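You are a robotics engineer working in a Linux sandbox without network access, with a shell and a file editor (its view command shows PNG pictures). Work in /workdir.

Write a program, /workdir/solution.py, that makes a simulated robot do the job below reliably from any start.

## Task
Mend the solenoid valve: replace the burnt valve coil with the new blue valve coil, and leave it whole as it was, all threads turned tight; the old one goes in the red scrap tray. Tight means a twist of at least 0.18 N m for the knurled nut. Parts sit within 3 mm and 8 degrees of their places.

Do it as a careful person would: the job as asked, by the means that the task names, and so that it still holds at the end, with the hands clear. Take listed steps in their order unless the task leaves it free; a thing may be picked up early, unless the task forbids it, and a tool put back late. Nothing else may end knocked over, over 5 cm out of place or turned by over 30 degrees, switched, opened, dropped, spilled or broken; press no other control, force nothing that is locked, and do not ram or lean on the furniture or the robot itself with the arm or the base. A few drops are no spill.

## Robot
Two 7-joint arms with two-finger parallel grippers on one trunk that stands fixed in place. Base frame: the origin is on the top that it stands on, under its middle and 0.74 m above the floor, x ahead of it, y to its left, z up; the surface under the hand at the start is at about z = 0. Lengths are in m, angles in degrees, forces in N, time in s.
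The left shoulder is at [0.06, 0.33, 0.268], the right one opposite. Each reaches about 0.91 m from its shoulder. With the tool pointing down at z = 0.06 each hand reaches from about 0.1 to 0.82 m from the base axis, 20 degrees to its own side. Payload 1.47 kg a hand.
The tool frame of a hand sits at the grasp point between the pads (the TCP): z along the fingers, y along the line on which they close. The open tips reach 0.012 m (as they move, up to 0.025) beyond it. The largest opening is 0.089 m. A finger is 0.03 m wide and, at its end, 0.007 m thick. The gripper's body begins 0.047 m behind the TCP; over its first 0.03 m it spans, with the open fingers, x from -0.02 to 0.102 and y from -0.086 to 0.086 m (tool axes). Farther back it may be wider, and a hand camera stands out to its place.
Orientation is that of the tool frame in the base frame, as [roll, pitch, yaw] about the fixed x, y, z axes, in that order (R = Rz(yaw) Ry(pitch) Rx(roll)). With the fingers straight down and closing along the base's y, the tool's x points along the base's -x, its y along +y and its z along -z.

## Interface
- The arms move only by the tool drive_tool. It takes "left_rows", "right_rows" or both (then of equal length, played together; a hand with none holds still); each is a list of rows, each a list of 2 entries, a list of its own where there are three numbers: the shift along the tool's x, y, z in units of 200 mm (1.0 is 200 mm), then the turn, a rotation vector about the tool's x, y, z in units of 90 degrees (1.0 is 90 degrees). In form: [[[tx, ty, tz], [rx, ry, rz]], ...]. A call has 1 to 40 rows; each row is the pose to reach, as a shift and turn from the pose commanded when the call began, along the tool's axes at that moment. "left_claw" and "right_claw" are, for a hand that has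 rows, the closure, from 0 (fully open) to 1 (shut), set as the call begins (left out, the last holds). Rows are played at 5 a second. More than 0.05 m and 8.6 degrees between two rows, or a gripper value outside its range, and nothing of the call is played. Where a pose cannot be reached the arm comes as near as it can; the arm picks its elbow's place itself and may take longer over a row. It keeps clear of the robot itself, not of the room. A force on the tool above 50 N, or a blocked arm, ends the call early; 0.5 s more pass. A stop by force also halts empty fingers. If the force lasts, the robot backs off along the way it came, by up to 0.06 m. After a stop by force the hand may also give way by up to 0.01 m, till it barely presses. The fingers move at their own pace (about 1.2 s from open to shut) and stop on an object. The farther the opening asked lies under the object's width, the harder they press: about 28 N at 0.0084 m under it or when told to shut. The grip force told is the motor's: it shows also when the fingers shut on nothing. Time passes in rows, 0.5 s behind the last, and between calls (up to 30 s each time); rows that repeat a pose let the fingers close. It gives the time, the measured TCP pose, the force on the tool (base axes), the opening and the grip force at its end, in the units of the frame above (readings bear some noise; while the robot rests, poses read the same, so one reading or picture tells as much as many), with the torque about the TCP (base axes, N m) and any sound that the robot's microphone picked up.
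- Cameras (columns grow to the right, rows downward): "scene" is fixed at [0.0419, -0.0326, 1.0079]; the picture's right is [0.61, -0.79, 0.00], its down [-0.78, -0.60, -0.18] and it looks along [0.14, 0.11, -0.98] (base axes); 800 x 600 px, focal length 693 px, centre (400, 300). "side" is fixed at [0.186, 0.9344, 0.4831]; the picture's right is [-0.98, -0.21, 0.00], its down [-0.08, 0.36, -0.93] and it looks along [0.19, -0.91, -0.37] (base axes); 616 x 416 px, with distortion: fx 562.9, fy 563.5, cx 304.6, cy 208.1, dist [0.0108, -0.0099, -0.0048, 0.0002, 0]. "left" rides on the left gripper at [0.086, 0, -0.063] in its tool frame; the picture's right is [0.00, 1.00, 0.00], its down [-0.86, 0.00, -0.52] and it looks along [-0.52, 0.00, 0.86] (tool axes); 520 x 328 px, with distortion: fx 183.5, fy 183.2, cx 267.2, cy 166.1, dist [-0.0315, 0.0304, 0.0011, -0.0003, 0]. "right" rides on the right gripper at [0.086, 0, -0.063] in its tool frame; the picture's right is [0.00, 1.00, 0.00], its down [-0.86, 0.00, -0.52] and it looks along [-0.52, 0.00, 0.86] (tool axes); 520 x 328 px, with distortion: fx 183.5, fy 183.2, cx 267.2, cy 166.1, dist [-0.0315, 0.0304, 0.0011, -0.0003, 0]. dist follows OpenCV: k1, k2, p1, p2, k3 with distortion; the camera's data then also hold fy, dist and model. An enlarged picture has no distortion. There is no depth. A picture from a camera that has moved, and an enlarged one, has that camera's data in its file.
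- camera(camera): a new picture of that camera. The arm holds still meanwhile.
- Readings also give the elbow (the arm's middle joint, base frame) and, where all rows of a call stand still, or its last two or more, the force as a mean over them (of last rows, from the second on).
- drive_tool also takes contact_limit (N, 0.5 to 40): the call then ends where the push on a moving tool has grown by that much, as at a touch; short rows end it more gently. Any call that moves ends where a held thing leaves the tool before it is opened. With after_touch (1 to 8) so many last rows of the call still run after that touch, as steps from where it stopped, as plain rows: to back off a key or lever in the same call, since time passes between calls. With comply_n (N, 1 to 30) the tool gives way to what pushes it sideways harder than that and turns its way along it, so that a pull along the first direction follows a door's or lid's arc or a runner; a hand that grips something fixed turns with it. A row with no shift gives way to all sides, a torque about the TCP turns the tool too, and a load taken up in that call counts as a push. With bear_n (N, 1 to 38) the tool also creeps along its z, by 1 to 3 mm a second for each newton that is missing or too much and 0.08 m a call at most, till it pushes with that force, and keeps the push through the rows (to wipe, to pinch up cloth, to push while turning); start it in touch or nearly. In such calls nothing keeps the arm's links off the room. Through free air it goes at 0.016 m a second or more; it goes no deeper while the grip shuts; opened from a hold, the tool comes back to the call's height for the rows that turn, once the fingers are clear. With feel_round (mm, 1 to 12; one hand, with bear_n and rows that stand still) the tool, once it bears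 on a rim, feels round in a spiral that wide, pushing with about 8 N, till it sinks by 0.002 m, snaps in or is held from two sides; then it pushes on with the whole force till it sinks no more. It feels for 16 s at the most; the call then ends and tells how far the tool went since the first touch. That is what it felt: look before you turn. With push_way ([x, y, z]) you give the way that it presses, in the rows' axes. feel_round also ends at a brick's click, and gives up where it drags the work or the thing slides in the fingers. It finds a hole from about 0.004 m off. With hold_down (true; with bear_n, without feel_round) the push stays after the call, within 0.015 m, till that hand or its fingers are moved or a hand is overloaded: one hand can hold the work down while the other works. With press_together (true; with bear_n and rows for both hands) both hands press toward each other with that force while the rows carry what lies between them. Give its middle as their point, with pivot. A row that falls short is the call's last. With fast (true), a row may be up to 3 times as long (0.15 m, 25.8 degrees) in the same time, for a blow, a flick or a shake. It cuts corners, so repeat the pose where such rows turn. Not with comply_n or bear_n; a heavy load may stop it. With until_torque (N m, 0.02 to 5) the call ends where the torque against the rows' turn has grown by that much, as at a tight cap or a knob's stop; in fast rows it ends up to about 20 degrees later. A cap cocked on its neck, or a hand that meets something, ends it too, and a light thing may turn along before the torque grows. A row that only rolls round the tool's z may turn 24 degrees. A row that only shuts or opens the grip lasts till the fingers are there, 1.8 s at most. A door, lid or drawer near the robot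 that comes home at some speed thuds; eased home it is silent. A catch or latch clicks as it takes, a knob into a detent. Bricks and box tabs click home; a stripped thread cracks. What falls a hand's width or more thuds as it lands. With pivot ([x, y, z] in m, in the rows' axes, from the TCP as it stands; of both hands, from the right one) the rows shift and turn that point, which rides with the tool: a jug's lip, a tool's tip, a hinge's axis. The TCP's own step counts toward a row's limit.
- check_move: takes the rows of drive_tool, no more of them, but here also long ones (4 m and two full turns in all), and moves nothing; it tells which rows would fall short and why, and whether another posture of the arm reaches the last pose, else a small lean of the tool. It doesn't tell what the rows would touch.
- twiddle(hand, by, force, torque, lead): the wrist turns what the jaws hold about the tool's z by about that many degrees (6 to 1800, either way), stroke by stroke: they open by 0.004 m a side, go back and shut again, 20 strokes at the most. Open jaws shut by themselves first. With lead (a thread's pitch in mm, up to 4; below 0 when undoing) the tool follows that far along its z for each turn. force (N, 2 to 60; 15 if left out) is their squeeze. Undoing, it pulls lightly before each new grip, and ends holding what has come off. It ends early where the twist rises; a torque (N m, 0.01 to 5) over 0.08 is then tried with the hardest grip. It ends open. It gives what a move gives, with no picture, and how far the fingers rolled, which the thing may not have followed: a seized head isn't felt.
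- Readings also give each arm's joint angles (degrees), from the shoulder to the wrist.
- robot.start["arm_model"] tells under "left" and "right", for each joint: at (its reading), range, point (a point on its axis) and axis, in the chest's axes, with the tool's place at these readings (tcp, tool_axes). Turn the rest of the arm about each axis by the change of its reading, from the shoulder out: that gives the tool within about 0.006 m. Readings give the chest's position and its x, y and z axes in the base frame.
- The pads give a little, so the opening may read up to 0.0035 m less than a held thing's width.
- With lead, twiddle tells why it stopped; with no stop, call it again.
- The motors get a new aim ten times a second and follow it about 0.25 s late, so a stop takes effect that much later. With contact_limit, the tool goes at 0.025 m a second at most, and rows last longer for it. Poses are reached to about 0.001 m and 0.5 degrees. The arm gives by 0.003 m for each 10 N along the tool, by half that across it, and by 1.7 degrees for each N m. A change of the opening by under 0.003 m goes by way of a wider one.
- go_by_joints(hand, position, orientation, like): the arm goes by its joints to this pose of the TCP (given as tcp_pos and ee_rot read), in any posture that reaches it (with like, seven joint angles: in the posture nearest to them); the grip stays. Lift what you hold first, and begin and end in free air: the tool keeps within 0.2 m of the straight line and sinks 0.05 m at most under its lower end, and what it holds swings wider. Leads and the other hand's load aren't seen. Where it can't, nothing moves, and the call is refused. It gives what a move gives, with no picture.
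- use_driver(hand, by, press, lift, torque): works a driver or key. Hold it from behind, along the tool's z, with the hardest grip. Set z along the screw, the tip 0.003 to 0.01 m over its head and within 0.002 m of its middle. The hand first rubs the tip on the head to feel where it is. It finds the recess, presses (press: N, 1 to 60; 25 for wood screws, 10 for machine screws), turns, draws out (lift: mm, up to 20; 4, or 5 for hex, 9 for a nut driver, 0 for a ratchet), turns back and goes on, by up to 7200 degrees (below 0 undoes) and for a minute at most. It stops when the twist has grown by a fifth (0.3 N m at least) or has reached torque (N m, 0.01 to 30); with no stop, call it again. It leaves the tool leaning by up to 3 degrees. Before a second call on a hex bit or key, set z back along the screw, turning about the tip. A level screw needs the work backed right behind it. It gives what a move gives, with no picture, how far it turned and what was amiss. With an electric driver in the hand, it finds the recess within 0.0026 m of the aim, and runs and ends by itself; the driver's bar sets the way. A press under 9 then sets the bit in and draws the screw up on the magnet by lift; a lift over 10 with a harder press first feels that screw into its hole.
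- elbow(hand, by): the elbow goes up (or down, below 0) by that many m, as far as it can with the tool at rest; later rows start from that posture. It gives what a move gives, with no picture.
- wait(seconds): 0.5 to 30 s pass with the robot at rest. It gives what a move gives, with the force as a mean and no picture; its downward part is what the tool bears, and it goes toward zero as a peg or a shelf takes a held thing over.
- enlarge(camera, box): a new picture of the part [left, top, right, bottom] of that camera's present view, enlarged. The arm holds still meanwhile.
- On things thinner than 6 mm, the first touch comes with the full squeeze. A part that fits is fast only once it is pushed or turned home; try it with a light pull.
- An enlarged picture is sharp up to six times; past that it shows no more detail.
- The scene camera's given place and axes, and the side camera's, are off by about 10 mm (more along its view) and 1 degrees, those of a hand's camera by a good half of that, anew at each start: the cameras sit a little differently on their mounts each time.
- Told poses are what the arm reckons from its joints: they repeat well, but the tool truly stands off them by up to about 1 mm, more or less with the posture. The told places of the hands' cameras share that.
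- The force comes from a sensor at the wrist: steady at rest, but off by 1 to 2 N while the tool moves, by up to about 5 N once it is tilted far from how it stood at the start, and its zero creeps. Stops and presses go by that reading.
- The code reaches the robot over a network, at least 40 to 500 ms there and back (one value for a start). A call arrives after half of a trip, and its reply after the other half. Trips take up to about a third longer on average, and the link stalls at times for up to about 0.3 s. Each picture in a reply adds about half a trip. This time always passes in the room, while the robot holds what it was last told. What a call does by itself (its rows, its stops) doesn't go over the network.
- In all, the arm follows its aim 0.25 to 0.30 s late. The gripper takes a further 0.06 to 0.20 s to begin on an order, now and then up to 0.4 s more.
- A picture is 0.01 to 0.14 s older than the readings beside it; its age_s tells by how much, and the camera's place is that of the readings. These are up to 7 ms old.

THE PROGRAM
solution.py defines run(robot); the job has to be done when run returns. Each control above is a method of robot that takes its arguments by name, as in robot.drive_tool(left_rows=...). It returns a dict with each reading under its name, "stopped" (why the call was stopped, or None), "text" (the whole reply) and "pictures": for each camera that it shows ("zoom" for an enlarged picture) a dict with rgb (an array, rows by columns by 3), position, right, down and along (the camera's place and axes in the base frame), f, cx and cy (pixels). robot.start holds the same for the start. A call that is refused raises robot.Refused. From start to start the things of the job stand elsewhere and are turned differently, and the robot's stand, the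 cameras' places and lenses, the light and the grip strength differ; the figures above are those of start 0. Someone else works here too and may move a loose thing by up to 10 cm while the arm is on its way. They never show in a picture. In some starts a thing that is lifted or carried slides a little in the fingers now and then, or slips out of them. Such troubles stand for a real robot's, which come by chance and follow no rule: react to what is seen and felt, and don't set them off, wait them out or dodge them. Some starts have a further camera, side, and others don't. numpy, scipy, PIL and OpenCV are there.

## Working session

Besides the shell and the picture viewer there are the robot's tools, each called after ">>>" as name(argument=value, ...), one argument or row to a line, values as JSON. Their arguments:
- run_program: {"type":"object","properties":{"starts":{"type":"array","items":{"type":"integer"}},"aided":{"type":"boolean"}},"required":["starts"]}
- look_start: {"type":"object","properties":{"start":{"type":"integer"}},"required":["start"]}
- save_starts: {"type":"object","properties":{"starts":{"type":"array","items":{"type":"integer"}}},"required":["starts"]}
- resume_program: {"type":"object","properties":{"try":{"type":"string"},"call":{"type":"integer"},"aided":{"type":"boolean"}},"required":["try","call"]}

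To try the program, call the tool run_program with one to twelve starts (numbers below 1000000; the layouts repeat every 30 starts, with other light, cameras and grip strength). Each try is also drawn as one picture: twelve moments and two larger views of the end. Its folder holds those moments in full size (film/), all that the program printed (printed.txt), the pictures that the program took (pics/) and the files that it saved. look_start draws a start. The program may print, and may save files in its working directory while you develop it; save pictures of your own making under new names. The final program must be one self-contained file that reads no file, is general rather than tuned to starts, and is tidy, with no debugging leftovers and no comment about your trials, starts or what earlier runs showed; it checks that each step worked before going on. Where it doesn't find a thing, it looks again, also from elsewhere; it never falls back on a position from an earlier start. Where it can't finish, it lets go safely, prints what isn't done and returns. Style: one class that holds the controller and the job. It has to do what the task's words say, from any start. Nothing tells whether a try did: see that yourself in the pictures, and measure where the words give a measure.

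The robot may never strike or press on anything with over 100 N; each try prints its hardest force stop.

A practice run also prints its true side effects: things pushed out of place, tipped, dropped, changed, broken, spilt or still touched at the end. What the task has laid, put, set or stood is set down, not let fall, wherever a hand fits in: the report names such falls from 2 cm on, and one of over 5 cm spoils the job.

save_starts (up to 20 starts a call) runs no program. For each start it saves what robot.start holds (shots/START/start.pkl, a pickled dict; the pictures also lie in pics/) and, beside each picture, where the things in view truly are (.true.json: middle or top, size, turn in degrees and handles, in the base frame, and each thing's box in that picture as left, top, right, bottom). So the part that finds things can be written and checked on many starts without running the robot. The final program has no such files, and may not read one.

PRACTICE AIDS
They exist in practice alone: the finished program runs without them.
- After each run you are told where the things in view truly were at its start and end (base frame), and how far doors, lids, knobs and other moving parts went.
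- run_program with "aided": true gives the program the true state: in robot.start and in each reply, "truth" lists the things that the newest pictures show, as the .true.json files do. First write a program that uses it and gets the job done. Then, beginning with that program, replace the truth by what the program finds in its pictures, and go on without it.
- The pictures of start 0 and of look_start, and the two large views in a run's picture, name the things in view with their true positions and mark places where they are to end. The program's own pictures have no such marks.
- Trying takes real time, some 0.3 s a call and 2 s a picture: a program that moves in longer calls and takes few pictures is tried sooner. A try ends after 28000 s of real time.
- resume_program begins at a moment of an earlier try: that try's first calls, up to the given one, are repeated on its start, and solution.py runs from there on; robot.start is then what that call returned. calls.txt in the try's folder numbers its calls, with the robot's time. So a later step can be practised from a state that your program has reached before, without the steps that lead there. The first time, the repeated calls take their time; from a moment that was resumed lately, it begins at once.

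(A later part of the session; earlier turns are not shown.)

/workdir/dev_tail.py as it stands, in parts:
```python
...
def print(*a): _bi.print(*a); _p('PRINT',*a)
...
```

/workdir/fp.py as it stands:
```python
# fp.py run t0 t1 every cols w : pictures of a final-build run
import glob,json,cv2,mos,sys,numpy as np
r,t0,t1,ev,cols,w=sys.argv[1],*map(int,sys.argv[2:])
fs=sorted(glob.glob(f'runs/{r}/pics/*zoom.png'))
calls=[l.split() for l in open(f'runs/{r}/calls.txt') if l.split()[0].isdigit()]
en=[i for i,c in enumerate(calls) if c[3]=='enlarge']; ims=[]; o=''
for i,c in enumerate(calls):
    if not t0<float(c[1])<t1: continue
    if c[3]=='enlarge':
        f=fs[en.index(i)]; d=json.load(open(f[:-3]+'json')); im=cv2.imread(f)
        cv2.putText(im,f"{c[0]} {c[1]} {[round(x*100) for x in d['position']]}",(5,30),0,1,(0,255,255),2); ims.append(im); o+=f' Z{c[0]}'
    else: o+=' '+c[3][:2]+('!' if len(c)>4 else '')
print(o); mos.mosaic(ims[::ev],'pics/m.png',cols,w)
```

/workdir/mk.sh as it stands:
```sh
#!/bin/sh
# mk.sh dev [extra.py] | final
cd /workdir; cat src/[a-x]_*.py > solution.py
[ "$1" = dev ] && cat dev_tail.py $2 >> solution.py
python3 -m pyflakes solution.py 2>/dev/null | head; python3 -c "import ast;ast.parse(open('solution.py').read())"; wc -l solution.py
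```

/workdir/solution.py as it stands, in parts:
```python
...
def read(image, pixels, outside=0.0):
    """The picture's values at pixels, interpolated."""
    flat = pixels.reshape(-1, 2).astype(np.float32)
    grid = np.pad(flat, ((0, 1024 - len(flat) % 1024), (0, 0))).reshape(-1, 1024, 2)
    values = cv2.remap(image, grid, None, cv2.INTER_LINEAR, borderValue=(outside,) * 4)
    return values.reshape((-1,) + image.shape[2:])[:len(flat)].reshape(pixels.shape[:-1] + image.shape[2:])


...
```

>>> run_program(
  starts=[1000,1001,1002,1003,1005,1007,1009,1011,1013,1016,1019,1029],
)

```text
start 1000: the program ran to its end; ended at 691 s after 212 calls; force stops 0; side effects: none; picture: runs/033_start1000/film.png
truly, at the start (base frame, m): solenoid valve middle [0.185, 0.099, 0.049], turned -120.0 degrees; blue valve coil middle [0.343, 0.134, 0.019], turned 166.0 degrees; knurled nut middle [0.185, 0.099, 0.095], turned -120.0 degrees; burnt valve coil middle [0.182, 0.101, 0.069], turned -120.0 degrees; red scrap tray top [0.272, -0.109, 0.004], turned 102.0 degrees; valve leaflet middle [0.563, -0.01, 0.133], turned -82.0 degrees; red scrap tray middle [0.272, -0.109, 0.015], turned -78.0 degrees; spares board middle [0.258, 0.29, 0.005], turned -86.0 degrees
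truly, at the end (base frame, m): solenoid valve middle [0.185, 0.099, 0.049], turned -120.0 degrees; blue valve coil middle [0.182, 0.101, 0.069], turned -120.0 degrees; knurled nut middle [0.185, 0.099, 0.095], turned 147.0 degrees; burnt valve coil middle [0.272, -0.103, 0.023], turned -119.0 degrees; red scrap tray top [0.272, -0.109, 0.004], turned 102.0 degrees; spares board middle [0.258, 0.29, 0.005], turned -86.0 degrees
The valve is mended.

start 1001: the program ran to its end; ended at 637 s after 216 calls; force stops 0; side effects: none; picture: runs/033_start1001/film.png
truly, at the start (base frame, m): solenoid valve middle [0.158, 0.04, 0.049], turned -114.0 degrees; blue valve coil middle [0.229, 0.215, 0.019], turned 71.0 degrees; knurled nut middle [0.158, 0.04, 0.095], turned -114.0 degrees; burnt valve coil middle [0.155, 0.042, 0.069], turned -114.0 degrees; red scrap tray top [0.281, -0.19, 0.004], turned 64.0 degrees; valve leaflet middle [0.59, 0.146, 0.133], turned -97.0 degrees; spares board middle [0.305, 0.199, 0.005], turned -96.0 degrees; red scrap tray middle [0.281, -0.19, 0.015], turned -116.0 degrees
truly, at the end (base frame, m): solenoid valve middle [0.158, 0.042, 0.049], turned -114.0 degrees; blue valve coil middle [0.155, 0.043, 0.069], turned -114.0 degrees; knurled nut middle [0.158, 0.042, 0.095], turned -26.0 degrees; burnt valve coil middle [0.275, -0.19, 0.023], turned -116.0 degrees; red scrap tray top [0.281, -0.19, 0.004], turned 64.0 degrees; spares board middle [0.305, 0.199, 0.005], turned -96.0 degrees; red scrap tray middle [0.281, -0.19, 0.015], turned -116.0 degrees
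The valve is mended.

start 1002: the program ran to its end; ended at 674 s after 236 calls; force stops 0; side effects: none; picture: runs/033_start1002/film.png
truly, at the start (base frame, m): solenoid valve middle [0.191, 0.077, 0.049], turned -45.0 degrees; blue valve coil middle [0.217, 0.262, 0.029], turned 6.0 degrees; knurled nut middle [0.191, 0.077, 0.095], turned -45.0 degrees; burnt valve coil middle [0.189, 0.074, 0.069], turned -45.0 degrees; red scrap tray top [0.236, -0.108, 0.004], turned 79.0 degrees; valve leaflet middle [0.513, -0.066, 0.133], turned -84.0 degrees; red scrap tray middle [0.236, -0.108, 0.015], turned -101.0 degrees; spares board middle [0.255, 0.25, 0.005], turned -115.0 degrees
truly, at the end (base frame, m): solenoid valve middle [0.19, 0.079, 0.049], turned -45.0 degrees; blue valve coil middle [0.187, 0.076, 0.069], turned -45.0 degrees; knurled nut middle [0.19, 0.079, 0.095], turned -134.0 degrees; burnt valve coil middle [0.234, -0.105, 0.023], turned -30.0 degrees; red scrap tray top [0.236, -0.108, 0.004], turned 79.0 degrees; spares board middle [0.255, 0.25, 0.005], turned -115.0 degrees
fit_nut: the nut has moved
The valve is mended.

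start 1003: the program ran to its end; ended at 643 s after 213 calls; force stops 0; side effects: none; picture: runs/033_start1003/film.png
truly, at the start (base frame, m): solenoid valve middle [0.368, 0.041, 0.049], turned -72.0 degrees; blue valve coil middle [0.205, 0.134, 0.019], turned 21.0 degrees; knurled nut middle [0.368, 0.041, 0.095], turned -72.0 degrees; burnt valve coil middle [0.364, 0.039, 0.069], turned -72.0 degrees; red scrap tray top [0.279, -0.2, 0.004], turned 64.0 degrees; red scrap tray middle [0.279, -0.2, 0.015], turned -116.0 degrees; valve leaflet middle [0.578, 0.11, 0.133], turned -90.0 degrees; spares board middle [0.316, 0.227, 0.005], turned -84.0 degrees
truly, at the end (base frame, m): solenoid valve middle [0.367, 0.041, 0.049], turned -72.0 degrees; blue valve coil middle [0.364, 0.04, 0.069], turned -72.0 degrees; knurled nut middle [0.367, 0.041, 0.095], turned 134.0 degrees; burnt valve coil middle [0.274, -0.201, 0.023], turned -89.0 degrees; red scrap tray top [0.279, -0.2, 0.004], turned 64.0 degrees; spares board middle [0.316, 0.227, 0.005], turned -84.0 degrees; red scrap tray middle [0.279, -0.2, 0.015], turned -116.0 degrees
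The valve is mended.

start 1005: the program ran to its end; ended at 613 s after 214 calls; force stops 0; side effects: none; picture: runs/033_start1005/film.png
truly, at the start (base frame, m): solenoid valve middle [0.269, 0.129, 0.049], turned -93.0 degrees; blue valve coil middle [0.226, 0.003, 0.019], turned 20.0 degrees; knurled nut middle [0.269, 0.129, 0.095], turned -93.0 degrees; burnt valve coil middle [0.265, 0.13, 0.069], turned -93.0 degrees; red scrap tray top [0.283, -0.131, 0.004], turned 83.0 degrees; valve leaflet middle [0.547, 0.18, 0.133], turned -90.0 degrees; red scrap tray middle [0.283, -0.131, 0.015], turned -97.0 degrees; spares board middle [0.222, 0.305, 0.005], turned -61.0 degrees
truly, at the end (base frame, m): solenoid valve middle [0.269, 0.131, 0.049], turned -93.0 degrees; blue valve coil middle [0.265, 0.131, 0.069], turned -93.0 degrees; knurled nut middle [0.269, 0.131, 0.095], turned 28.0 degrees; burnt valve coil middle [0.278, -0.132, 0.023], turned -86.0 degrees; red scrap tray top [0.283, -0.131, 0.004], turned 83.0 degrees; spares board middle [0.222, 0.305, 0.005], turned -61.0 degrees; valve leaflet middle [0.547, 0.18, 0.133], turned -90.0 degrees
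The valve is mended.

start 1007: the program ran to its end; ended at 700 s after 237 calls; force stops 0; side effects: none; picture: runs/033_start1007/film.png
truly, at the start (base frame, m): solenoid valve middle [0.273, 0.066, 0.049], turned -68.0 degrees; blue valve coil middle [0.207, 0.221, 0.019], turned -170.0 degrees; knurled nut middle [0.273, 0.066, 0.095], turned -68.0 degrees; burnt valve coil middle [0.27, 0.064, 0.069], turned -68.0 degrees; red scrap tray top [0.3, -0.167, 0.004], turned 103.0 degrees; spares board middle [0.328, 0.265, 0.005], turned -124.0 degrees; valve leaflet middle [0.599, 0.053, 0.133], turned -89.0 degrees; red scrap tray middle [0.3, -0.167, 0.015], turned -77.0 degrees
truly, at the end (base frame, m): solenoid valve middle [0.273, 0.067, 0.049], turned -68.0 degrees; blue valve coil middle [0.269, 0.065, 0.069], turned -68.0 degrees; knurled nut middle [0.273, 0.067, 0.095], turned -106.0 degrees; burnt valve coil middle [0.299, -0.166, 0.023], turned -90.0 degrees; red scrap tray top [0.3, -0.167, 0.004], turned 103.0 degrees; spares board middle [0.328, 0.265, 0.005], turned -124.0 degrees
The valve is mended.

start 1009: the program ran to its end; ended at 631 s after 217 calls; force stops 0; side effects: none; picture: runs/033_start1009/film.png
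truly, at the start (base frame, m): solenoid valve middle [0.283, 0.164, 0.049], turned -121.0 degrees; blue valve coil middle [0.371, 0.367, 0.019], turned -59.0 degrees; knurled nut middle [0.283, 0.164, 0.095], turned -121.0 degrees; burnt valve coil middle [0.279, 0.166, 0.069], turned -121.0 degrees; red scrap tray top [0.255, -0.024, 0.004], turned 85.0 degrees; valve leaflet middle [0.554, 0.085, 0.133], turned -83.0 degrees; spares board middle [0.322, 0.426, 0.005], turned -117.0 degrees; red scrap tray middle [0.255, -0.024, 0.015], turned -95.0 degrees
truly, at the end (base frame, m): solenoid valve middle [0.283, 0.164, 0.049], turned -121.0 degrees; blue valve coil middle [0.279, 0.166, 0.069], turned -121.0 degrees; knurled nut middle [0.283, 0.164, 0.095], turned -168.0 degrees; burnt valve coil middle [0.251, -0.021, 0.023], turned -120.0 degrees; red scrap tray top [0.255, -0.024, 0.004], turned 85.0 degrees; spares board middle [0.322, 0.426, 0.005], turned -117.0 degrees
The valve is mended.

start 1011: the program ran to its end; ended at 676 s after 214 calls; force stops 0; side effects: none; picture: runs/033_start1011/film.png
truly, at the start (base frame, m): solenoid valve middle [0.358, 0.167, 0.049], turned -129.0 degrees; blue valve coil middle [0.396, 0.33, 0.023], turned 76.0 degrees; knurled nut middle [0.358, 0.167, 0.095], turned -129.0 degrees; burnt valve coil middle [0.355, 0.169, 0.069], turned -129.0 degrees; red scrap tray top [0.367, -0.046, 0.004], turned 105.0 degrees; spares board middle [0.32, 0.366, 0.005], turned -83.0 degrees; red scrap tray middle [0.367, -0.046, 0.015], turned -75.0 degrees; valve leaflet middle [0.58, 0.205, 0.133], turned -88.0 degrees
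truly, at the end (base frame, m): solenoid valve middle [0.358, 0.167, 0.049], turned -129.0 degrees; blue valve coil middle [0.355, 0.17, 0.069], turned -129.0 degrees; knurled nut middle [0.358, 0.167, 0.095], turned -173.0 degrees; burnt valve coil middle [0.361, -0.041, 0.023], turned -120.0 degrees; red scrap tray top [0.367, -0.046, 0.004], turned 105.0 degrees; spares board middle [0.32, 0.366, 0.005], turned -83.0 degrees; red scrap tray middle [0.367, -0.046, 0.015], turned -75.0 degrees; valve leaflet middle [0.58, 0.205, 0.133], turned -88.0 degrees
The valve is mended.

start 1013: the program ran to its end; ended at 719 s after 242 calls; force stops 0; side effects: none; picture: runs/033_start1013/film.png
truly, at the start (base frame, m): solenoid valve middle [0.348, 0.144, 0.049], turned -100.0 degrees; blue valve coil middle [0.239, 0.043, 0.019], turned 178.0 degrees; knurled nut middle [0.348, 0.144, 0.095], turned -100.0 degrees; burnt valve coil middle [0.344, 0.145, 0.069], turned -100.0 degrees; red scrap tray top [0.279, -0.09, 0.004], turned 86.0 degrees; valve leaflet middle [0.549, 0.167, 0.133], turned -93.0 degrees; red scrap tray middle [0.279, -0.09, 0.015], turned -94.0 degrees; spares board middle [0.201, 0.317, 0.005], turned -55.0 degrees
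truly, at the end (base frame, m): solenoid valve middle [0.347, 0.144, 0.049], turned -100.0 degrees; blue valve coil middle [0.344, 0.145, 0.069], turned -99.0 degrees; knurled nut middle [0.347, 0.144, 0.095], turned 58.0 degrees; burnt valve coil middle [0.277, -0.084, 0.023], turned -121.0 degrees; red scrap tray top [0.279, -0.09, 0.004], turned 86.0 degrees; spares board middle [0.201, 0.317, 0.005], turned -55.0 degrees; valve leaflet middle [0.549, 0.167, 0.133], turned -93.0 degrees
fit_nut: the nut gives when it is tried again
The valve is mended.

start 1016: the program ran to its end; ended at 675 s after 211 calls; force stops 0; side effects: none; picture: runs/033_start1016/film.png
truly, at the start (base frame, m): solenoid valve middle [0.174, -0.199, 0.049], turned -30.0 degrees; blue valve coil middle [0.307, 0.13, 0.024], turned 71.0 degrees; knurled nut middle [0.174, -0.199, 0.095], turned -30.0 degrees; burnt valve coil middle [0.173, -0.202, 0.069], turned -30.0 degrees; red scrap tray top [0.357, -0.4, 0.004], turned 86.0 degrees; red scrap tray middle [0.357, -0.4, 0.015], turned -94.0 degrees; spares board middle [0.334, 0.059, 0.005], turned -94.0 degrees; valve leaflet middle [0.595, -0.217, 0.133], turned -91.0 degrees
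truly, at the end (base frame, m): solenoid valve middle [0.174, -0.199, 0.049], turned -30.0 degrees; blue valve coil middle [0.172, -0.202, 0.069], turned -30.0 degrees; knurled nut middle [0.174, -0.199, 0.095], turned -20.0 degrees; burnt valve coil middle [0.361, -0.411, 0.023], turned -30.0 degrees; red scrap tray top [0.357, -0.4, 0.004], turned 86.0 degrees; red scrap tray middle [0.357, -0.4, 0.015], turned -94.0 degrees; valve leaflet middle [0.595, -0.217, 0.133], turned -91.0 degrees
The valve is mended.

start 1019: the program ran to its end; ended at 606 s after 216 calls; force stops 0; side effects: none; picture: runs/033_start1019/film.png
truly, at the start (base frame, m): solenoid valve middle [0.263, 0.145, 0.049], turned -52.0 degrees; blue valve coil middle [0.298, 0.267, 0.026], turned 99.0 degrees; knurled nut middle [0.263, 0.145, 0.095], turned -52.0 degrees; burnt valve coil middle [0.26, 0.143, 0.069], turned -52.0 degrees; red scrap tray top [0.34, -0.117, 0.004], turned 89.0 degrees; spares board middle [0.323, 0.335, 0.005], turned -70.0 degrees; valve leaflet middle [0.55, 0.2, 0.133], turned -99.0 degrees; red scrap tray middle [0.34, -0.117, 0.015], turned -91.0 degrees
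truly, at the end (base frame, m): solenoid valve middle [0.262, 0.145, 0.049], turned -52.0 degrees; blue valve coil middle [0.259, 0.143, 0.069], turned -52.0 degrees; knurled nut middle [0.262, 0.145, 0.095], turned -50.0 degrees; burnt valve coil middle [0.342, -0.118, 0.023], turned -60.0 degrees; red scrap tray top [0.34, -0.117, 0.004], turned 89.0 degrees; spares board middle [0.323, 0.335, 0.005], turned -70.0 degrees; valve leaflet middle [0.55, 0.2, 0.133], turned -99.0 degrees; red scrap tray middle [0.34, -0.117, 0.015], turned -91.0 degrees
take_nut_off: the nut isn't in the fingers
The valve is mended.

start 1029: the program ran to its end; ended at 738 s after 287 calls; force stops 0; side effects: none; picture: runs/033_start1029/film.png
truly, at the start (base frame, m): solenoid valve middle [0.244, 0.196, 0.049], turned -107.0 degrees; blue valve coil middle [0.209, 0.403, 0.029], turned -175.0 degrees; knurled nut middle [0.244, 0.196, 0.095], turned -107.0 degrees; burnt valve coil middle [0.24, 0.197, 0.069], turned -107.0 degrees; red scrap tray top [0.225, -0.054, 0.004], turned 107.0 degrees; valve leaflet middle [0.508, 0.246, 0.133], turned -92.0 degrees; spares board middle [0.267, 0.387, 0.005], turned -66.0 degrees; red scrap tray middle [0.225, -0.054, 0.015], turned -73.0 degrees
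truly, at the end (base frame, m): solenoid valve middle [0.247, 0.202, 0.049], turned -108.0 degrees; blue valve coil middle [0.243, 0.202, 0.069], turned -109.0 degrees; knurled nut middle [0.247, 0.202, 0.095], turned 131.0 degrees; burnt valve coil middle [0.221, -0.052, 0.023], turned -120.0 degrees; red scrap tray top [0.225, -0.054, 0.004], turned 107.0 degrees; spares board middle [0.267, 0.387, 0.005], turned -66.0 degrees; valve leaflet middle [0.508, 0.246, 0.133], turned -92.0 degrees
The valve is mended.
```

```bash
cd /workdir && cp solution.py solution_ok3.py && ./mk.sh dev && python3 - <<'E'
import re,glob,pickle
for f in sorted(glob.glob('/workdir/runs/0[23][0-9]_*/out.txt'))+sorted(glob.glob('/workdir/runs/01[78]_*/out.txt')):
    s=open(f).read(); o=[]
    for l in s.split('\n'):
        if '> twidd' in l and "'torque'" in l:
            o.append(re.search(r"'torque': ([\d.]+)",l).group(1)[2:]+('!' if 'torque asked' in l else '~')+re.search(r'rolled: ([-\d]+)',l).group(1))
    if o: print(f.split('/')[-2][9:],' '.join(o[-3:]),end=' | ')
E
```

```text
1754 solution.py
61 22!11 33!1 22!1 | 75 22!37 33!1 22!1 | 121 22!20 33!33 22!42 | 131 22!11 33~45 22!1 | 65 22!19 33!32 22!14 | 66 22!84 33!32 22!1 | 69 22!17 33~45 22!1 | 72 22!1 33~45 22!1 | 76 22!8 33!11 22!1 | 77 22!62 33!31 22!0 | 80 22!10 33!15 22!1 | 83 22!11 33!1 22!1 | 84 22!10 33!1 22!1 | 65 22!9 33~45 22!1 | 159 22!1 33!33 22!0 | 171 22!11 33!1 22!1 | 172 22!274 33~45 22!1 | 173 22!10 33!1 22!1 | 175 22!27 33~45 22!17 | 177 22!1 33!24 22!1 | 179 22!11 33!1 22!1 | 180 22!1 33!15 22!0 | 181 22!1 33!28 22!21 | 189 22!10 33~45 22!1 | 191 22!11 33!15 22!8 | 206 22!10 33!20 22!1 | 208 22!1 33!23 22!1 | 101 25~720 25!1 25!1 | 102 25~720 25!10 25!1 | 107 25~720 25!40 25!1 | 110 25~720 25!9 25!1 | 112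 25~720 25!11 25!1 | 93 25~720 25!27 25!1 | 96 25~720 25!27 25!1 | 97 25~720 25!20 25!1 | 98 25~720 25!10 25!20 | 100 25~720 25!63 25!1 | 104 25~720 25!1 25!17 | 105 25~720 25!41 25!1 | 106 25~720 25!11 25!1 | 109 25~720 25!10 25!1 | 113 25~720 25!63 25!1 | 114 25~720 25!10 25!1 | 115 25~720 25!21 25!1 | 118 25~720 25!21 25!1 | 90 25~720 25!62 25!1 | 95 25~720 25!10 25!1 | 99 25~720 25!27 25!2 | 
```

>>> run_program(
  starts=[1029,1013],
  aided=true,
)

```text
start 1029: the program ran to its end; ended at 691 s after 241 calls; force stops 0; side effects: none; picture: runs/034_start1029/film.png
truly, at the start (base frame, m): solenoid valve middle [0.244, 0.196, 0.049], turned -107.0 degrees; blue valve coil middle [0.209, 0.403, 0.029], turned -175.0 degrees; knurled nut middle [0.244, 0.196, 0.095], turned -107.0 degrees; burnt valve coil middle [0.24, 0.197, 0.069], turned -107.0 degrees; red scrap tray top [0.225, -0.054, 0.004], turned 107.0 degrees; valve leaflet middle [0.508, 0.246, 0.133], turned -92.0 degrees; spares board middle [0.267, 0.387, 0.005], turned -66.0 degrees; red scrap tray middle [0.225, -0.054, 0.015], turned -73.0 degrees
truly, at the end (base frame, m): solenoid valve middle [0.244, 0.197, 0.049], turned -107.0 degrees; blue valve coil middle [0.24, 0.198, 0.069], turned -107.0 degrees; knurled nut middle [0.244, 0.197, 0.095], turned -121.0 degrees; burnt valve coil middle [0.221, -0.051, 0.023], turned -120.0 degrees; red scrap tray top [0.225, -0.054, 0.004], turned 107.0 degrees; spares board middle [0.267, 0.387, 0.005], turned -66.0 degrees; valve leaflet middle [0.508, 0.246, 0.133], turned -92.0 degrees
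The valve is mended.

start 1013: the program ran to its end; ended at 652 s after 216 calls; force stops 0; side effects: none; picture: runs/034_start1013/film.png
truly, at the start (base frame, m): solenoid valve middle [0.348, 0.144, 0.049], turned -100.0 degrees; blue valve coil middle [0.239, 0.043, 0.019], turned 178.0 degrees; knurled nut middle [0.348, 0.144, 0.095], turned -100.0 degrees; burnt valve coil middle [0.344, 0.145, 0.069], turned -100.0 degrees; red scrap tray top [0.279, -0.09, 0.004], turned 86.0 degrees; valve leaflet middle [0.549, 0.167, 0.133], turned -93.0 degrees; red scrap tray middle [0.279, -0.09, 0.015], turned -94.0 degrees; spares board middle [0.201, 0.317, 0.005], turned -55.0 degrees
truly, at the end (base frame, m): solenoid valve middle [0.348, 0.144, 0.049], turned -100.0 degrees; blue valve coil middle [0.344, 0.144, 0.069], turned -99.0 degrees; knurled nut middle [0.348, 0.144, 0.095], turned -16.0 degrees; burnt valve coil middle [0.276, -0.085, 0.023], turned -120.0 degrees; red scrap tray top [0.279, -0.09, 0.004], turned 86.0 degrees; spares board middle [0.201, 0.317, 0.005], turned -55.0 degrees; valve leaflet middle [0.549, 0.167, 0.133], turned -93.0 degrees
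take_nut_off: the nut isn't in the fingers
The valve is mended.
```

```bash
cd /workdir && ./mk.sh final; grep "> twidd" runs/034_start1013/out.txt | sed 's/^ *//' | cut -c1-230; awk '/slide_on/{f=1} /align_coil/{f=0} f' runs/034_start1029/out.txt | grep -v "pic \|track_valve$\|track_held$\|feel" | sed 's/^ *//' | cut -c1-150 | head -60
```

```text
1680 solution.py
> twidd l {'by': -720, 'lead': -1.0} t99 <346.8 143.5 118.1 y95.8 l0.2v> F [0.0, -0.3, 0.5] Tz 0.0 g41.8 q [-8, -19, 42, 152, 19, 44, 114] fingers rolled: -720.0 strokes: 5
> twidd l {'by': -720, 'lead': -1.0} t163 <346.9 143.5 120.2 y96.2 l0.4v> F [0.0, 0.0, 0.4] Tz 0.0 g41.8 q [-9, -20, 43, 152, 19, 45, 115] fingers rolled: -720.0 strokes: 5
> twidd l {'by': -720, 'lead': -1.0} t226 <346.8 143.2 122.3 y95.2 l0.5v> F [0.1, 0.0, 0.1] Tz 0.0 g41.8 q [-8, -20, 42, 152, 19, 45, 114] fingers rolled: -720.0 strokes: 5
> twidd l {'by': -720, 'lead': -1.0} t247 <347.4 143.4 127.3 y165.7 l0.4v> F [-0.2, 0.0, -0.3] Tz -0.01 g27.7 q [-28, -30, 60, 149, 33, 52, 173] STOP it has come off its thread and is still held fingers rolled: -250.0 strokes: 2
> twidd l {'by': 720, 'lead': 1.0, 'torque': 0.22} t463 <347.1 144.0 120.2 y-159.8 l0.1v> F [-0.2, 0.3, 0.4] Tz 0.0 g41.8 q [60, -17, -27, 152, -11, 44, -119] fingers rolled: 720.0 strokes: 5
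> twidd l {'by': 720, 'lead': 1.0, 'torque': 0.22} t517 <347.2 143.9 118.1 y-159.5 l0.8v> F [-0.2, 0.4, 0.0] Tz 0.0 g41.8 q [60, -16, -27, 151, -10, 44, -119] fingers rolled: 720.0 strokes: 5
> twidd l {'by': 720, 'lead': 1.0, 'torque': 0.22} t571 <347.3 143.9 117.6 y-159.8 l1.0v> F [-0.4, 0.1, -0.1] Tz -0.01 g41.8 q [60, -15, -27, 151, -10, 44, -119] fingers rolled: 720.0 strokes: 5
> twidd l {'by': 720, 'lead': 1.0, 'torque': 0.22} t595 <348.5 144.0 116.8 y3.5 l0.1v> F [-0.4, 0.1, -0.3] Tz -0.01 g41.8 q [33, -14, 0, 152, 0, 42, 36] STOP the twist at the wrist rose to the torque asked for fingers rolled: 10.0
> twidd l {'by': 45, 'lead': 1.0, 'torque': 0.33} t611 <348.2 143.5 116.4 y-24.5 l0.2v> F [-0.1, 0.0, 0.0] Tz -0.01 g41.8 q [28, -14, 5, 152, 2, 42, 7] fingers rolled: 45.0 strokes: 1
> twidd l {'by': 90, 'lead': 1.0, 'torque': 0.22} t633 <347.8 144.1 116.4 y13.2 l0.2v> F [-0.6, -0.3, 0.2] Tz -0.01 g41.8 q [32, -14, 1, 152, 0, 42, 46] STOP the twist at the wrist rose to the torque asked for fingers rolled: 1.0 
slide_on
hold_over_stem
> go_by l  t344 <212.4 392.9 148.0 y-56.0 l28.2v> F [0.8, -0.2, -1.7] Tz 0.05 g40.0 q [8, -49, 0, 169, -22, 80, -40]
> go_by l  t346 <249.5 197.7 148.0 y12.8 l27.5v> F [1.1, 0.2, -1.7] Tz 0.0 g40.0 q [20, -22, 1, 152, 16, 74, 25]
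~ fit_held new coil (<241.9 194.5 135.6 y-106.9 l1.1>,0.9618) TRUE [239, 197, 136] y-104 t1
= track_held True in_hand <-1.5 1.3 14.8 y119.7 l28.6v> pitch -28.6
~ fit_edges valve (<243.8 195.2 -0.6 y-107.1 l0.1>,0.9709) TRUE [244, 196, 49] y-107 t0
~ fit_edges valve (<243.3 195.2 -1.1 y-107.0 l0.1>,0.9702) TRUE [244, 196, 49] y-107 t0
> drive l  t349 <251.4 198.0 131.9 y12.8 l28.8v> F [1.1, 0.0, -1.7] Tz 0.0 g40.0
~ fit_held new coil (<243.2 194.8 119.9 y-107.0 l0.4>,0.9466) TRUE [241, 197, 120] y-104 t1
= track_held True in_hand <-1.8 1.3 14.7 y119.7 l28.6v> pitch -28.6
~ fit_edges valve (<243.0 195.0 -1.1 y-107.2 l0.1>,0.9458) TRUE [244, 196, 49] y-107 t0
~ fit_edges valve (<243.1 195.0 -1.0 y-107.0 l0.1>,0.9515) TRUE [244, 196, 49] y-107 t0
= hold_over_stem -0 
> drive l  t351 <250.2 198.7 131.9 y12.7 l28.6v> F [1.1, 0.1, -1.8] Tz -0.01 g40.0
> drive l {'contact_limit': 3.0} t356 <250.8 198.3 101.0 y12.7 l28.5v> F [1.2, 0.0, -1.8] Tz -0.01 g40.0 STOP stopped in row 23 (left hand): the force
> drive l {'contact_limit': 3.0} t358 <250.7 198.2 96.8 y12.7 l28.5v> F [1.3, 0.1, -2.0] Tz -0.01 g40.0 STOP stopped in row 5 (left hand): the force o
> drive l {'contact_limit': 3.0} t360 <250.7 198.2 95.8 y12.7 l28.5v> F [1.4, 0.0, -1.6] Tz -0.02 g40.0 STOP stopped in row 3 (left hand): the force o
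> drive l  t360 <251.0 198.0 97.8 y12.7 l28.6v> F [-0.9, -1.0, -2.2] Tz -0.01 g40.0
~ fit_held new coil (<242.9 194.9 85.8 y-107.1 l0.1>,0.9197) TRUE [241, 197, 86] y-104 t1
= track_held True in_hand <-1.8 1.1 14.7 y119.7 l28.7v> pitch -28.6
~ fit_edges valve (<242.9 195.3 -1.0 y-107.2 l0.1>,0.8929) TRUE [244, 196, 49] y-107 t0
~ fit_edges valve (<243.4 195.3 -0.8 y-107.1 l0.1>,0.9077) TRUE [244, 196, 49] y-107 t0
> drive l  t363 <251.0 198.0 97.9 y12.7 l28.6v> F [-0.4, -2.6, -2.6] Tz 0.01 g40.0
> drive l {'contact_limit': 3.0} t364 <251.1 198.0 96.0 y12.7 l28.6v> F [-0.8, -2.7, -0.9] Tz 0.0 g40.0 STOP stopped in row 4 (left hand): the force o
> drive l {'contact_limit': 3.0} t366 <250.6 198.3 89.9 y12.7 l28.5v> F [-0.8, -2.7, -2.7] Tz 0.02 g40.0 STOP stopped in row 6 (left hand): the force 
> drive l {'contact_limit': 3.0} t368 <251.0 198.0 89.2 y12.6 l28.6v> F [-1.4, -2.7, -0.4] Tz 0.01 g40.0 STOP stopped in row 3 (left hand): the force 
release
> drive l {'left_claw': 0.37} t369 <252.4 198.6 89.4 y12.6 l28.6v> F [1.4, 0.1, -0.1] Tz -0.01 g56.5
> drive l  t371 <271.3 203.9 124.4 y12.7 l28.5v> F [1.2, -0.1, -0.2] Tz -0.02 g56.5
slide_on
hold_over_stem
> go_by l  t444 <339.7 115.1 145.6 y-66.4 l0.6v> F [0.3, -0.2, 0.0] Tz 0.01 g28.1 q [36, -16, 1, 148, 0, 47, -29]
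> go_by l  t446 <243.7 195.6 145.1 y-2.2 l0.7v> F [0.4, -0.3, 0.2] Tz 0.02 g28.1 q [36, -48, 1, 169, 0, 59, 34]
~ fit_held nut (<241.8 194.8 123.5 y-122.3 l1.1>,0.9877) TRUE [242, 196, 124] y-97 t1
= track_held True in_hand <-2.0 1.1 21.6 y120.1 l1.8v> pitch 1.2
~ fit_edges valve (<243.9 195.1 -0.6 y-107.0 l0.1>,0.9202) TRUE [244, 196, 49] y-107 t0
~ fit_edges valve (<243.8 195.1 -0.8 y-107.0 l0.1>,0.9396) TRUE [244, 196, 49] y-107 t0
> drive l  t449 <245.2 195.6 130.8 y-2.2 l1.7v> F [0.3, -0.2, 0.0] Tz 0.01 g28.1
~ fit_held nut (<243.8 195.0 109.6 y-122.3 l1.1>,1) TRUE [244, 196, 110] y-97 t1
= track_held True in_hand <-1.8 1.0 21.1 y120.1 l0.7v> pitch 0.6
~ fit_edges valve (<243.5 194.9 -0.8 y-107.0 l0.1>,0.8828) TRUE [244, 196, 49] y-107 t0
~ fit_edges valve (<243.7 194.9 -0.4 y-107.0 l0.1>,0.9134) TRUE [244, 196, 49] y-107 t0
= hold_over_stem -15.22 
> drive l  t451 <245.4 195.7 130.8 y-2.2 l0.7v> F [0.2, -0.2, 0.0] Tz 0.01 g28.1
> drive l {'contact_limit': 3.0} t453 <245.0 196.2 122.5 y-2.2 l0.7v> F [0.6, -0.2, 0.3] Tz 0.02 g28.1 STOP stopped in row 8 (left hand): the force on
> drive l {'contact_limit': 3.0} t454 <245.0 196.2 122.5 y-2.2 l0.8v> F [0.4, -0.3, 0.5] Tz 0.04 g28.1 STOP stopped in row 3 (left hand): the force on
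release
> drive l {'left_claw': 0.5} t456 <245.0 196.2 122.5 y-2.2 l0.7v> F [0.3, -0.2, 0.3] Tz 0.02 g44.3
> drive l  t458 <244.8 196.2 162.9 y-2.1 l0.8v> F [0.5, -0.3, 0.1] Tz 0.01 g44.3
tighten_nut
turn_nut 720
retreat
> go_by l  t459 <243.3 195.1 149.7 y13.1 l0.1v> F [0.3, -0.4, 0.7] Tz 0.01 g44.3 q [35, -48, 2, 168, 1, 60, 48]
> drive l {'left_claw': 0.53} t461 <243.4 195.0 149.7 y12.9 l0.1v> F [0.3, -0.3, 0.3] Tz 0.01 g41.8
track_nut
~ fit_edges valve (<243.8 195.4 -0.4 y-107.0 l0.1>,0.975) TRUE [244, 196, 49] y-107 t0
~ fit_edges valve (<243.8 195.4 -0.4 y-107.0 l0.1>,0.9631) TRUE [244, 196, 49] y-107 t0
~ fit_edges nut (<243.7 195.5 90.3 y-107.0 l0.0>,0.5366) TRUE [244, 196, 102] y-97 t0
~ fit_edges nut (<243.7 195.5 101.4 y-107.0 l0.0>,1) TRUE [244, 196, 102] y-97 t0
```

```bash
cd /workdir && cmp solution.py solution_ok3.py && echo same
```

```text
same
```

>>> run_program(
  starts=[30120,45331,77702,91233,123454,200015,314166,402007,555548,612014,700006,987648],
)

```text
start 30120: the program ran to its end; ended at 683 s after 237 calls; force stops 0; side effects: none; picture: runs/035_start30120/film.png
truly, at the start (base frame, m): solenoid valve middle [0.186, 0.078, 0.049], turned -105.0 degrees; blue valve coil middle [0.311, 0.31, 0.018], turned 108.0 degrees; knurled nut middle [0.186, 0.078, 0.095], turned -105.0 degrees; burnt valve coil middle [0.182, 0.079, 0.069], turned -105.0 degrees; red scrap tray top [0.241, -0.117, 0.004], turned 95.0 degrees; valve leaflet middle [0.539, 0.079, 0.133], turned -82.0 degrees; spares board middle [0.233, 0.286, 0.005], turned -74.0 degrees; red scrap tray middle [0.241, -0.117, 0.015], turned -85.0 degrees
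truly, at the end (base frame, m): solenoid valve middle [0.187, 0.079, 0.049], turned -105.0 degrees; blue valve coil middle [0.183, 0.081, 0.069], turned -105.0 degrees; knurled nut middle [0.187, 0.079, 0.095], turned -129.0 degrees; burnt valve coil middle [0.238, -0.12, 0.023], turned -120.0 degrees; red scrap tray top [0.241, -0.117, 0.004], turned 95.0 degrees; spares board middle [0.233, 0.286, 0.005], turned -74.0 degrees
The valve is mended.

start 45331: the program ran to its end; ended at 797 s after 357 calls; force stops 0; side effects: none; picture: runs/035_start45331/film.png
truly, at the start (base frame, m): solenoid valve middle [0.153, 0.032, 0.049], turned -82.0 degrees; blue valve coil middle [0.227, 0.295, 0.019], turned -84.0 degrees; knurled nut middle [0.153, 0.032, 0.095], turned -82.0 degrees; burnt valve coil middle [0.149, 0.031, 0.069], turned -82.0 degrees; red scrap tray top [0.159, -0.143, 0.004], turned 83.0 degrees; valve leaflet middle [0.458, 0.087, 0.133], turned -87.0 degrees; red scrap tray middle [0.159, -0.143, 0.015], turned -97.0 degrees; spares board middle [0.174, 0.232, 0.005], turned -102.0 degrees
truly, at the end (base frame, m): solenoid valve middle [0.153, 0.033, 0.049], turned -82.0 degrees; blue valve coil middle [0.149, 0.033, 0.069], turned -82.0 degrees; knurled nut middle [0.153, 0.033, 0.095], turned 152.0 degrees; burnt valve coil middle [0.153, -0.142, 0.023], turned -150.0 degrees; red scrap tray top [0.159, -0.143, 0.004], turned 83.0 degrees
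fit_new_coil: the new coil doesn't go down the stem
fit_new_coil: the new coil isn't in the fingers
The valve is mended.

start 77702: the program ran to its end; ended at 681 s after 215 calls; force stops 0; side effects: none; picture: runs/035_start77702/film.png
truly, at the start (base frame, m): solenoid valve middle [0.191, 0.162, 0.049], turned -101.0 degrees; blue valve coil middle [0.221, 0.331, 0.024], turned 13.0 degrees; knurled nut middle [0.191, 0.162, 0.095], turned -101.0 degrees; burnt valve coil middle [0.188, 0.163, 0.069], turned -101.0 degrees; red scrap tray top [0.175, -0.06, 0.004], turned 76.0 degrees; valve leaflet middle [0.463, 0.313, 0.133], turned -84.0 degrees; red scrap tray middle [0.175, -0.06, 0.015], turned -104.0 degrees; spares board middle [0.195, 0.392, 0.005], turned -80.0 degrees
truly, at the end (base frame, m): solenoid valve middle [0.191, 0.164, 0.049], turned -102.0 degrees; blue valve coil middle [0.188, 0.165, 0.069], turned -101.0 degrees; knurled nut middle [0.191, 0.164, 0.095], turned 104.0 degrees; burnt valve coil middle [0.17, -0.058, 0.023], turned -117.0 degrees; red scrap tray top [0.175, -0.06, 0.004], turned 76.0 degrees; valve leaflet middle [0.463, 0.313, 0.133], turned -84.0 degrees; spares board middle [0.195, 0.392, 0.005], turned -80.0 degrees
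The valve is mended.

start 91233: the program ran to its end; ended at 709 s after 240 calls; force stops 0; side effects: none; picture: runs/035_start91233/film.png
truly, at the start (base frame, m): solenoid valve middle [0.389, 0.174, 0.049], turned -82.0 degrees; blue valve coil middle [0.385, 0.451, 0.019], turned 75.0 degrees; knurled nut middle [0.389, 0.174, 0.095], turned -82.0 degrees; burnt valve coil middle [0.385, 0.173, 0.069], turned -82.0 degrees; red scrap tray top [0.344, -0.053, 0.004], turned 111.0 degrees; spares board middle [0.302, 0.423, 0.005], turned -99.0 degrees; valve leaflet middle [0.588, 0.204, 0.133], turned -86.0 degrees; red scrap tray middle [0.344, -0.053, 0.015], turned -69.0 degrees
truly, at the end (base frame, m): solenoid valve middle [0.389, 0.174, 0.049], turned -82.0 degrees; blue valve coil middle [0.385, 0.173, 0.069], turned -82.0 degrees; knurled nut middle [0.389, 0.174, 0.095], turned -137.0 degrees; burnt valve coil middle [0.339, -0.053, 0.023], turned -90.0 degrees; red scrap tray top [0.344, -0.053, 0.004], turned 111.0 degrees; spares board middle [0.302, 0.423, 0.005], turned -99.0 degrees; red scrap tray middle [0.344, -0.053, 0.015], turned -69.0 degrees; valve leaflet middle [0.588, 0.204, 0.133], turned -86.0 degrees
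The valve is mended.

start 123454: the program ran to its end; ended at 676 s after 211 calls; force stops 0; side effects: none; picture: runs/035_start123454/film.png
truly, at the start (base frame, m): solenoid valve middle [0.208, 0.044, 0.049], turned -104.0 degrees; blue valve coil middle [0.286, 0.185, 0.019], turned -38.0 degrees; knurled nut middle [0.208, 0.044, 0.095], turned -104.0 degrees; burnt valve coil middle [0.205, 0.045, 0.069], turned -104.0 degrees; red scrap tray top [0.244, -0.143, 0.004], turned 92.0 degrees; valve leaflet middle [0.502, -0.014, 0.133], turned -107.0 degrees; spares board middle [0.261, 0.324, 0.005], turned -93.0 degrees; red scrap tray middle [0.244, -0.143, 0.015], turned -88.0 degrees
truly, at the end (base frame, m): solenoid valve middle [0.208, 0.045, 0.049], turned -104.0 degrees; blue valve coil middle [0.204, 0.046, 0.069], turned -104.0 degrees; knurled nut middle [0.208, 0.045, 0.095], turned 0.0 degrees; burnt valve coil middle [0.239, -0.139, 0.023], turned -119.0 degrees; red scrap tray top [0.244, -0.143, 0.004], turned 92.0 degrees; spares board middle [0.261, 0.324, 0.005], turned -93.0 degrees; red scrap tray middle [0.244, -0.143, 0.015], turned -88.0 degrees
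The valve is mended.

start 200015: the program ran to its end; ended at 645 s after 211 calls; force stops 0; side effects: none; picture: runs/035_start200015/film.png
truly, at the start (base frame, m): solenoid valve middle [0.34, 0.129, 0.049], turned -96.0 degrees; blue valve coil middle [0.225, 0.037, 0.019], turned -167.0 degrees; knurled nut middle [0.34, 0.129, 0.095], turned -96.0 degrees; burnt valve coil middle [0.336, 0.129, 0.069], turned -96.0 degrees; red scrap tray top [0.276, -0.147, 0.004], turned 73.0 degrees; valve leaflet middle [0.548, 0.145, 0.133], turned -95.0 degrees; spares board middle [0.268, 0.313, 0.005], turned -83.0 degrees; red scrap tray middle [0.276, -0.147, 0.015], turned -107.0 degrees
truly, at the end (base frame, m): solenoid valve middle [0.339, 0.129, 0.049], turned -96.0 degrees; blue valve coil middle [0.335, 0.129, 0.069], turned -96.0 degrees; knurled nut middle [0.339, 0.129, 0.095], turned -179.0 degrees; burnt valve coil middle [0.275, -0.154, 0.023], turned -91.0 degrees; red scrap tray top [0.276, -0.147, 0.004], turned 73.0 degrees; spares board middle [0.268, 0.313, 0.005], turned -83.0 degrees; red scrap tray middle [0.276, -0.147, 0.015], turned -107.0 degrees
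The valve is mended.

start 314166: the program ran to its end; ended at 628 s after 215 calls; force stops 0; side effects: none; picture: runs/035_start314166/film.png
truly, at the start (base frame, m): solenoid valve middle [0.34, 0.192, 0.049], turned -112.0 degrees; blue valve coil middle [0.185, 0.157, 0.019], turned 48.0 degrees; knurled nut middle [0.34, 0.192, 0.095], turned -112.0 degrees; burnt valve coil middle [0.337, 0.193, 0.069], turned -112.0 degrees; red scrap tray top [0.256, -0.05, 0.004], turned 58.0 degrees; valve leaflet middle [0.562, 0.093, 0.133], turned -89.0 degrees; spares board middle [0.262, 0.409, 0.005], turned -107.0 degrees; red scrap tray middle [0.256, -0.05, 0.015], turned -122.0 degrees
truly, at the end (base frame, m): solenoid valve middle [0.34, 0.192, 0.049], turned -112.0 degrees; blue valve coil middle [0.336, 0.194, 0.069], turned -112.0 degrees; knurled nut middle [0.34, 0.192, 0.095], turned 47.0 degrees; burnt valve coil middle [0.252, -0.048, 0.023], turned -120.0 degrees; red scrap tray top [0.256, -0.05, 0.004], turned 58.0 degrees; spares board middle [0.262, 0.409, 0.005], turned -107.0 degrees; red scrap tray middle [0.256, -0.05, 0.015], turned -122.0 degrees
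The valve is mended.

start 402007: the program ran to its end; ended at 813 s after 376 calls; force stops 0; side effects: none; picture: runs/035_start402007/film.png
truly, at the start (base frame, m): solenoid valve middle [0.24, 0.194, 0.049], turned -117.0 degrees; blue valve coil middle [0.359, 0.441, 0.024], turned 152.0 degrees; knurled nut middle [0.24, 0.194, 0.095], turned -117.0 degrees; burnt valve coil middle [0.236, 0.196, 0.069], turned -117.0 degrees; red scrap tray top [0.259, -0.017, 0.004], turned 121.0 degrees; valve leaflet middle [0.558, 0.312, 0.133], turned -76.0 degrees; spares board middle [0.307, 0.379, 0.005], turned -88.0 degrees; red scrap tray middle [0.259, -0.017, 0.015], turned -59.0 degrees
truly, at the end (base frame, m): solenoid valve middle [0.24, 0.196, 0.049], turned -117.0 degrees; blue valve coil middle [0.237, 0.198, 0.069], turned -117.0 degrees; knurled nut middle [0.24, 0.196, 0.095], turned 127.0 degrees; burnt valve coil middle [0.252, -0.013, 0.023], turned -120.0 degrees; red scrap tray top [0.259, -0.017, 0.004], turned 121.0 degrees; spares board middle [0.307, 0.379, 0.005], turned -88.0 degrees; valve leaflet middle [0.558, 0.312, 0.133], turned -76.0 degrees
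fit_new_coil: the new coil isn't seen upright on its seat
fit_nut: the new coil isn't seen upright on its seat
fit_nut: the new coil isn't seen upright on its seat
fit_nut: the new coil isn't seen upright on its seat
fit_nut: the new coil isn't seen upright on its seat
fit_nut: the new coil isn't seen upright on its seat
fit_nut: the new coil isn't seen upright on its seat
fit_nut: the new coil isn't seen upright on its seat
fit_nut: the new coil isn't seen upright on its seat
fit_nut: the new coil isn't seen upright on its seat
fit_nut: the new coil isn't seen upright on its seat
fit_nut: the new coil isn't seen upright on its seat
fit_nut: the new coil isn't seen upright on its seat
fit_nut: the new coil isn't seen upright on its seat
fit_nut: the new coil isn't seen upright on its seat
fit_nut: the new coil isn't seen upright on its seat
Not done: tightening the nut, seeing to the tray's place, taking the hands clear.

start 555548: the program ran to its end; ended at 661 s after 217 calls; force stops 0; side effects: none; picture: runs/035_start555548/film.png
truly, at the start (base frame, m): solenoid valve middle [0.314, -0.052, 0.049], turned -84.0 degrees; blue valve coil middle [0.243, 0.28, 0.024], turned -131.0 degrees; knurled nut middle [0.314, -0.052, 0.095], turned -84.0 degrees; burnt valve coil middle [0.31, -0.053, 0.069], turned -84.0 degrees; red scrap tray top [0.314, -0.231, 0.004], turned 71.0 degrees; valve leaflet middle [0.539, -0.066, 0.133], turned -95.0 degrees; red scrap tray middle [0.314, -0.231, 0.015], turned -109.0 degrees; spares board middle [0.221, 0.212, 0.005], turned -89.0 degrees
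truly, at the end (base frame, m): solenoid valve middle [0.314, -0.051, 0.049], turned -84.0 degrees; blue valve coil middle [0.31, -0.052, 0.069], turned -84.0 degrees; knurled nut middle [0.314, -0.051, 0.095], turned 21.0 degrees; burnt valve coil middle [0.313, -0.229, 0.023], turned -90.0 degrees; red scrap tray top [0.314, -0.231, 0.004], turned 71.0 degrees; red scrap tray middle [0.314, -0.231, 0.015], turned -109.0 degrees; spares board middle [0.221, 0.212, 0.005], turned -89.0 degrees
The valve is mended.

start 612014: the program ran to its end; ended at 685 s after 237 calls; force stops 0; side effects: none; picture: runs/035_start612014/film.png
truly, at the start (base frame, m): solenoid valve middle [0.317, 0.029, 0.049], turned -120.0 degrees; blue valve coil middle [0.309, 0.253, 0.024], turned -26.0 degrees; knurled nut middle [0.317, 0.029, 0.095], turned -120.0 degrees; burnt valve coil middle [0.313, 0.031, 0.069], turned -120.0 degrees; red scrap tray top [0.246, -0.215, 0.004], turned 106.0 degrees; valve leaflet middle [0.521, -0.056, 0.133], turned -91.0 degrees; spares board middle [0.227, 0.236, 0.005], turned -112.0 degrees; red scrap tray middle [0.246, -0.215, 0.015], turned -74.0 degrees
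truly, at the end (base frame, m): solenoid valve middle [0.316, 0.03, 0.049], turned -120.0 degrees; blue valve coil middle [0.313, 0.031, 0.069], turned -120.0 degrees; knurled nut middle [0.316, 0.03, 0.095], turned -69.0 degrees; burnt valve coil middle [0.243, -0.216, 0.023], turned -120.0 degrees; red scrap tray top [0.246, -0.215, 0.004], turned 106.0 degrees; spares board middle [0.227, 0.236, 0.005], turned -112.0 degrees; red scrap tray middle [0.246, -0.215, 0.015], turned -74.0 degrees
fit_nut: the nut isn't in the fingers
The valve is mended.

start 700006: the program ran to its end; ended at 663 s after 236 calls; force stops 0; side effects: none; picture: runs/035_start700006/film.png
truly, at the start (base frame, m): solenoid valve middle [0.264, 0.195, 0.049], turned -89.0 degrees; blue valve coil middle [0.234, 0.476, 0.019], turned 142.0 degrees; knurled nut middle [0.264, 0.195, 0.095], turned -89.0 degrees; burnt valve coil middle [0.26, 0.195, 0.069], turned -89.0 degrees; red scrap tray top [0.232, -0.045, 0.004], turned 97.0 degrees; valve leaflet middle [0.51, 0.32, 0.133], turned -84.0 degrees; spares board middle [0.257, 0.357, 0.005], turned -115.0 degrees; red scrap tray middle [0.232, -0.045, 0.015], turned -83.0 degrees
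truly, at the end (base frame, m): solenoid valve middle [0.263, 0.196, 0.049], turned -89.0 degrees; blue valve coil middle [0.259, 0.196, 0.069], turned -89.0 degrees; knurled nut middle [0.263, 0.196, 0.095], turned -136.0 degrees; burnt valve coil middle [0.22, -0.044, 0.023], turned -90.0 degrees; red scrap tray top [0.232, -0.045, 0.004], turned 97.0 degrees; valve leaflet middle [0.51, 0.32, 0.133], turned -84.0 degrees; spares board middle [0.257, 0.357, 0.005], turned -115.0 degrees
fit_new_coil: the new coil isn't in the fingers
The valve is mended.

start 987648: the program ran to its end; ended at 678 s after 222 calls; force stops 0; side effects: none; picture: runs/035_start987648/film.png
truly, at the start (base frame, m): solenoid valve middle [0.229, 0.134, 0.049], turned -79.0 degrees; blue valve coil middle [0.11, 0.22, 0.019], turned -2.0 degrees; knurled nut middle [0.229, 0.134, 0.095], turned -79.0 degrees; burnt valve coil middle [0.226, 0.134, 0.069], turned -79.0 degrees; red scrap tray top [0.265, -0.112, 0.004], turned 104.0 degrees; valve leaflet middle [0.501, 0.114, 0.133], turned -89.0 degrees; red scrap tray middle [0.265, -0.112, 0.015], turned -76.0 degrees; spares board middle [0.213, 0.302, 0.005], turned -107.0 degrees
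truly, at the end (base frame, m): solenoid valve middle [0.229, 0.136, 0.049], turned -79.0 degrees; blue valve coil middle [0.226, 0.135, 0.069], turned -79.0 degrees; knurled nut middle [0.229, 0.136, 0.095], turned -32.0 degrees; burnt valve coil middle [0.264, -0.112, 0.023], turned -85.0 degrees; red scrap tray top [0.265, -0.112, 0.004], turned 104.0 degrees; spares board middle [0.213, 0.302, 0.005], turned -107.0 degrees; red scrap tray middle [0.265, -0.112, 0.015], turned -76.0 degrees
The valve is mended.
```

```bash
cd /workdir && ./mk.sh dev && python3 fp.py 035_start402007 660 700 1 3 420 | cut -c1-300
```

```text
1754 solution.py
 tw dr go Z272 Z273 dr Z275 Z276 dr
```

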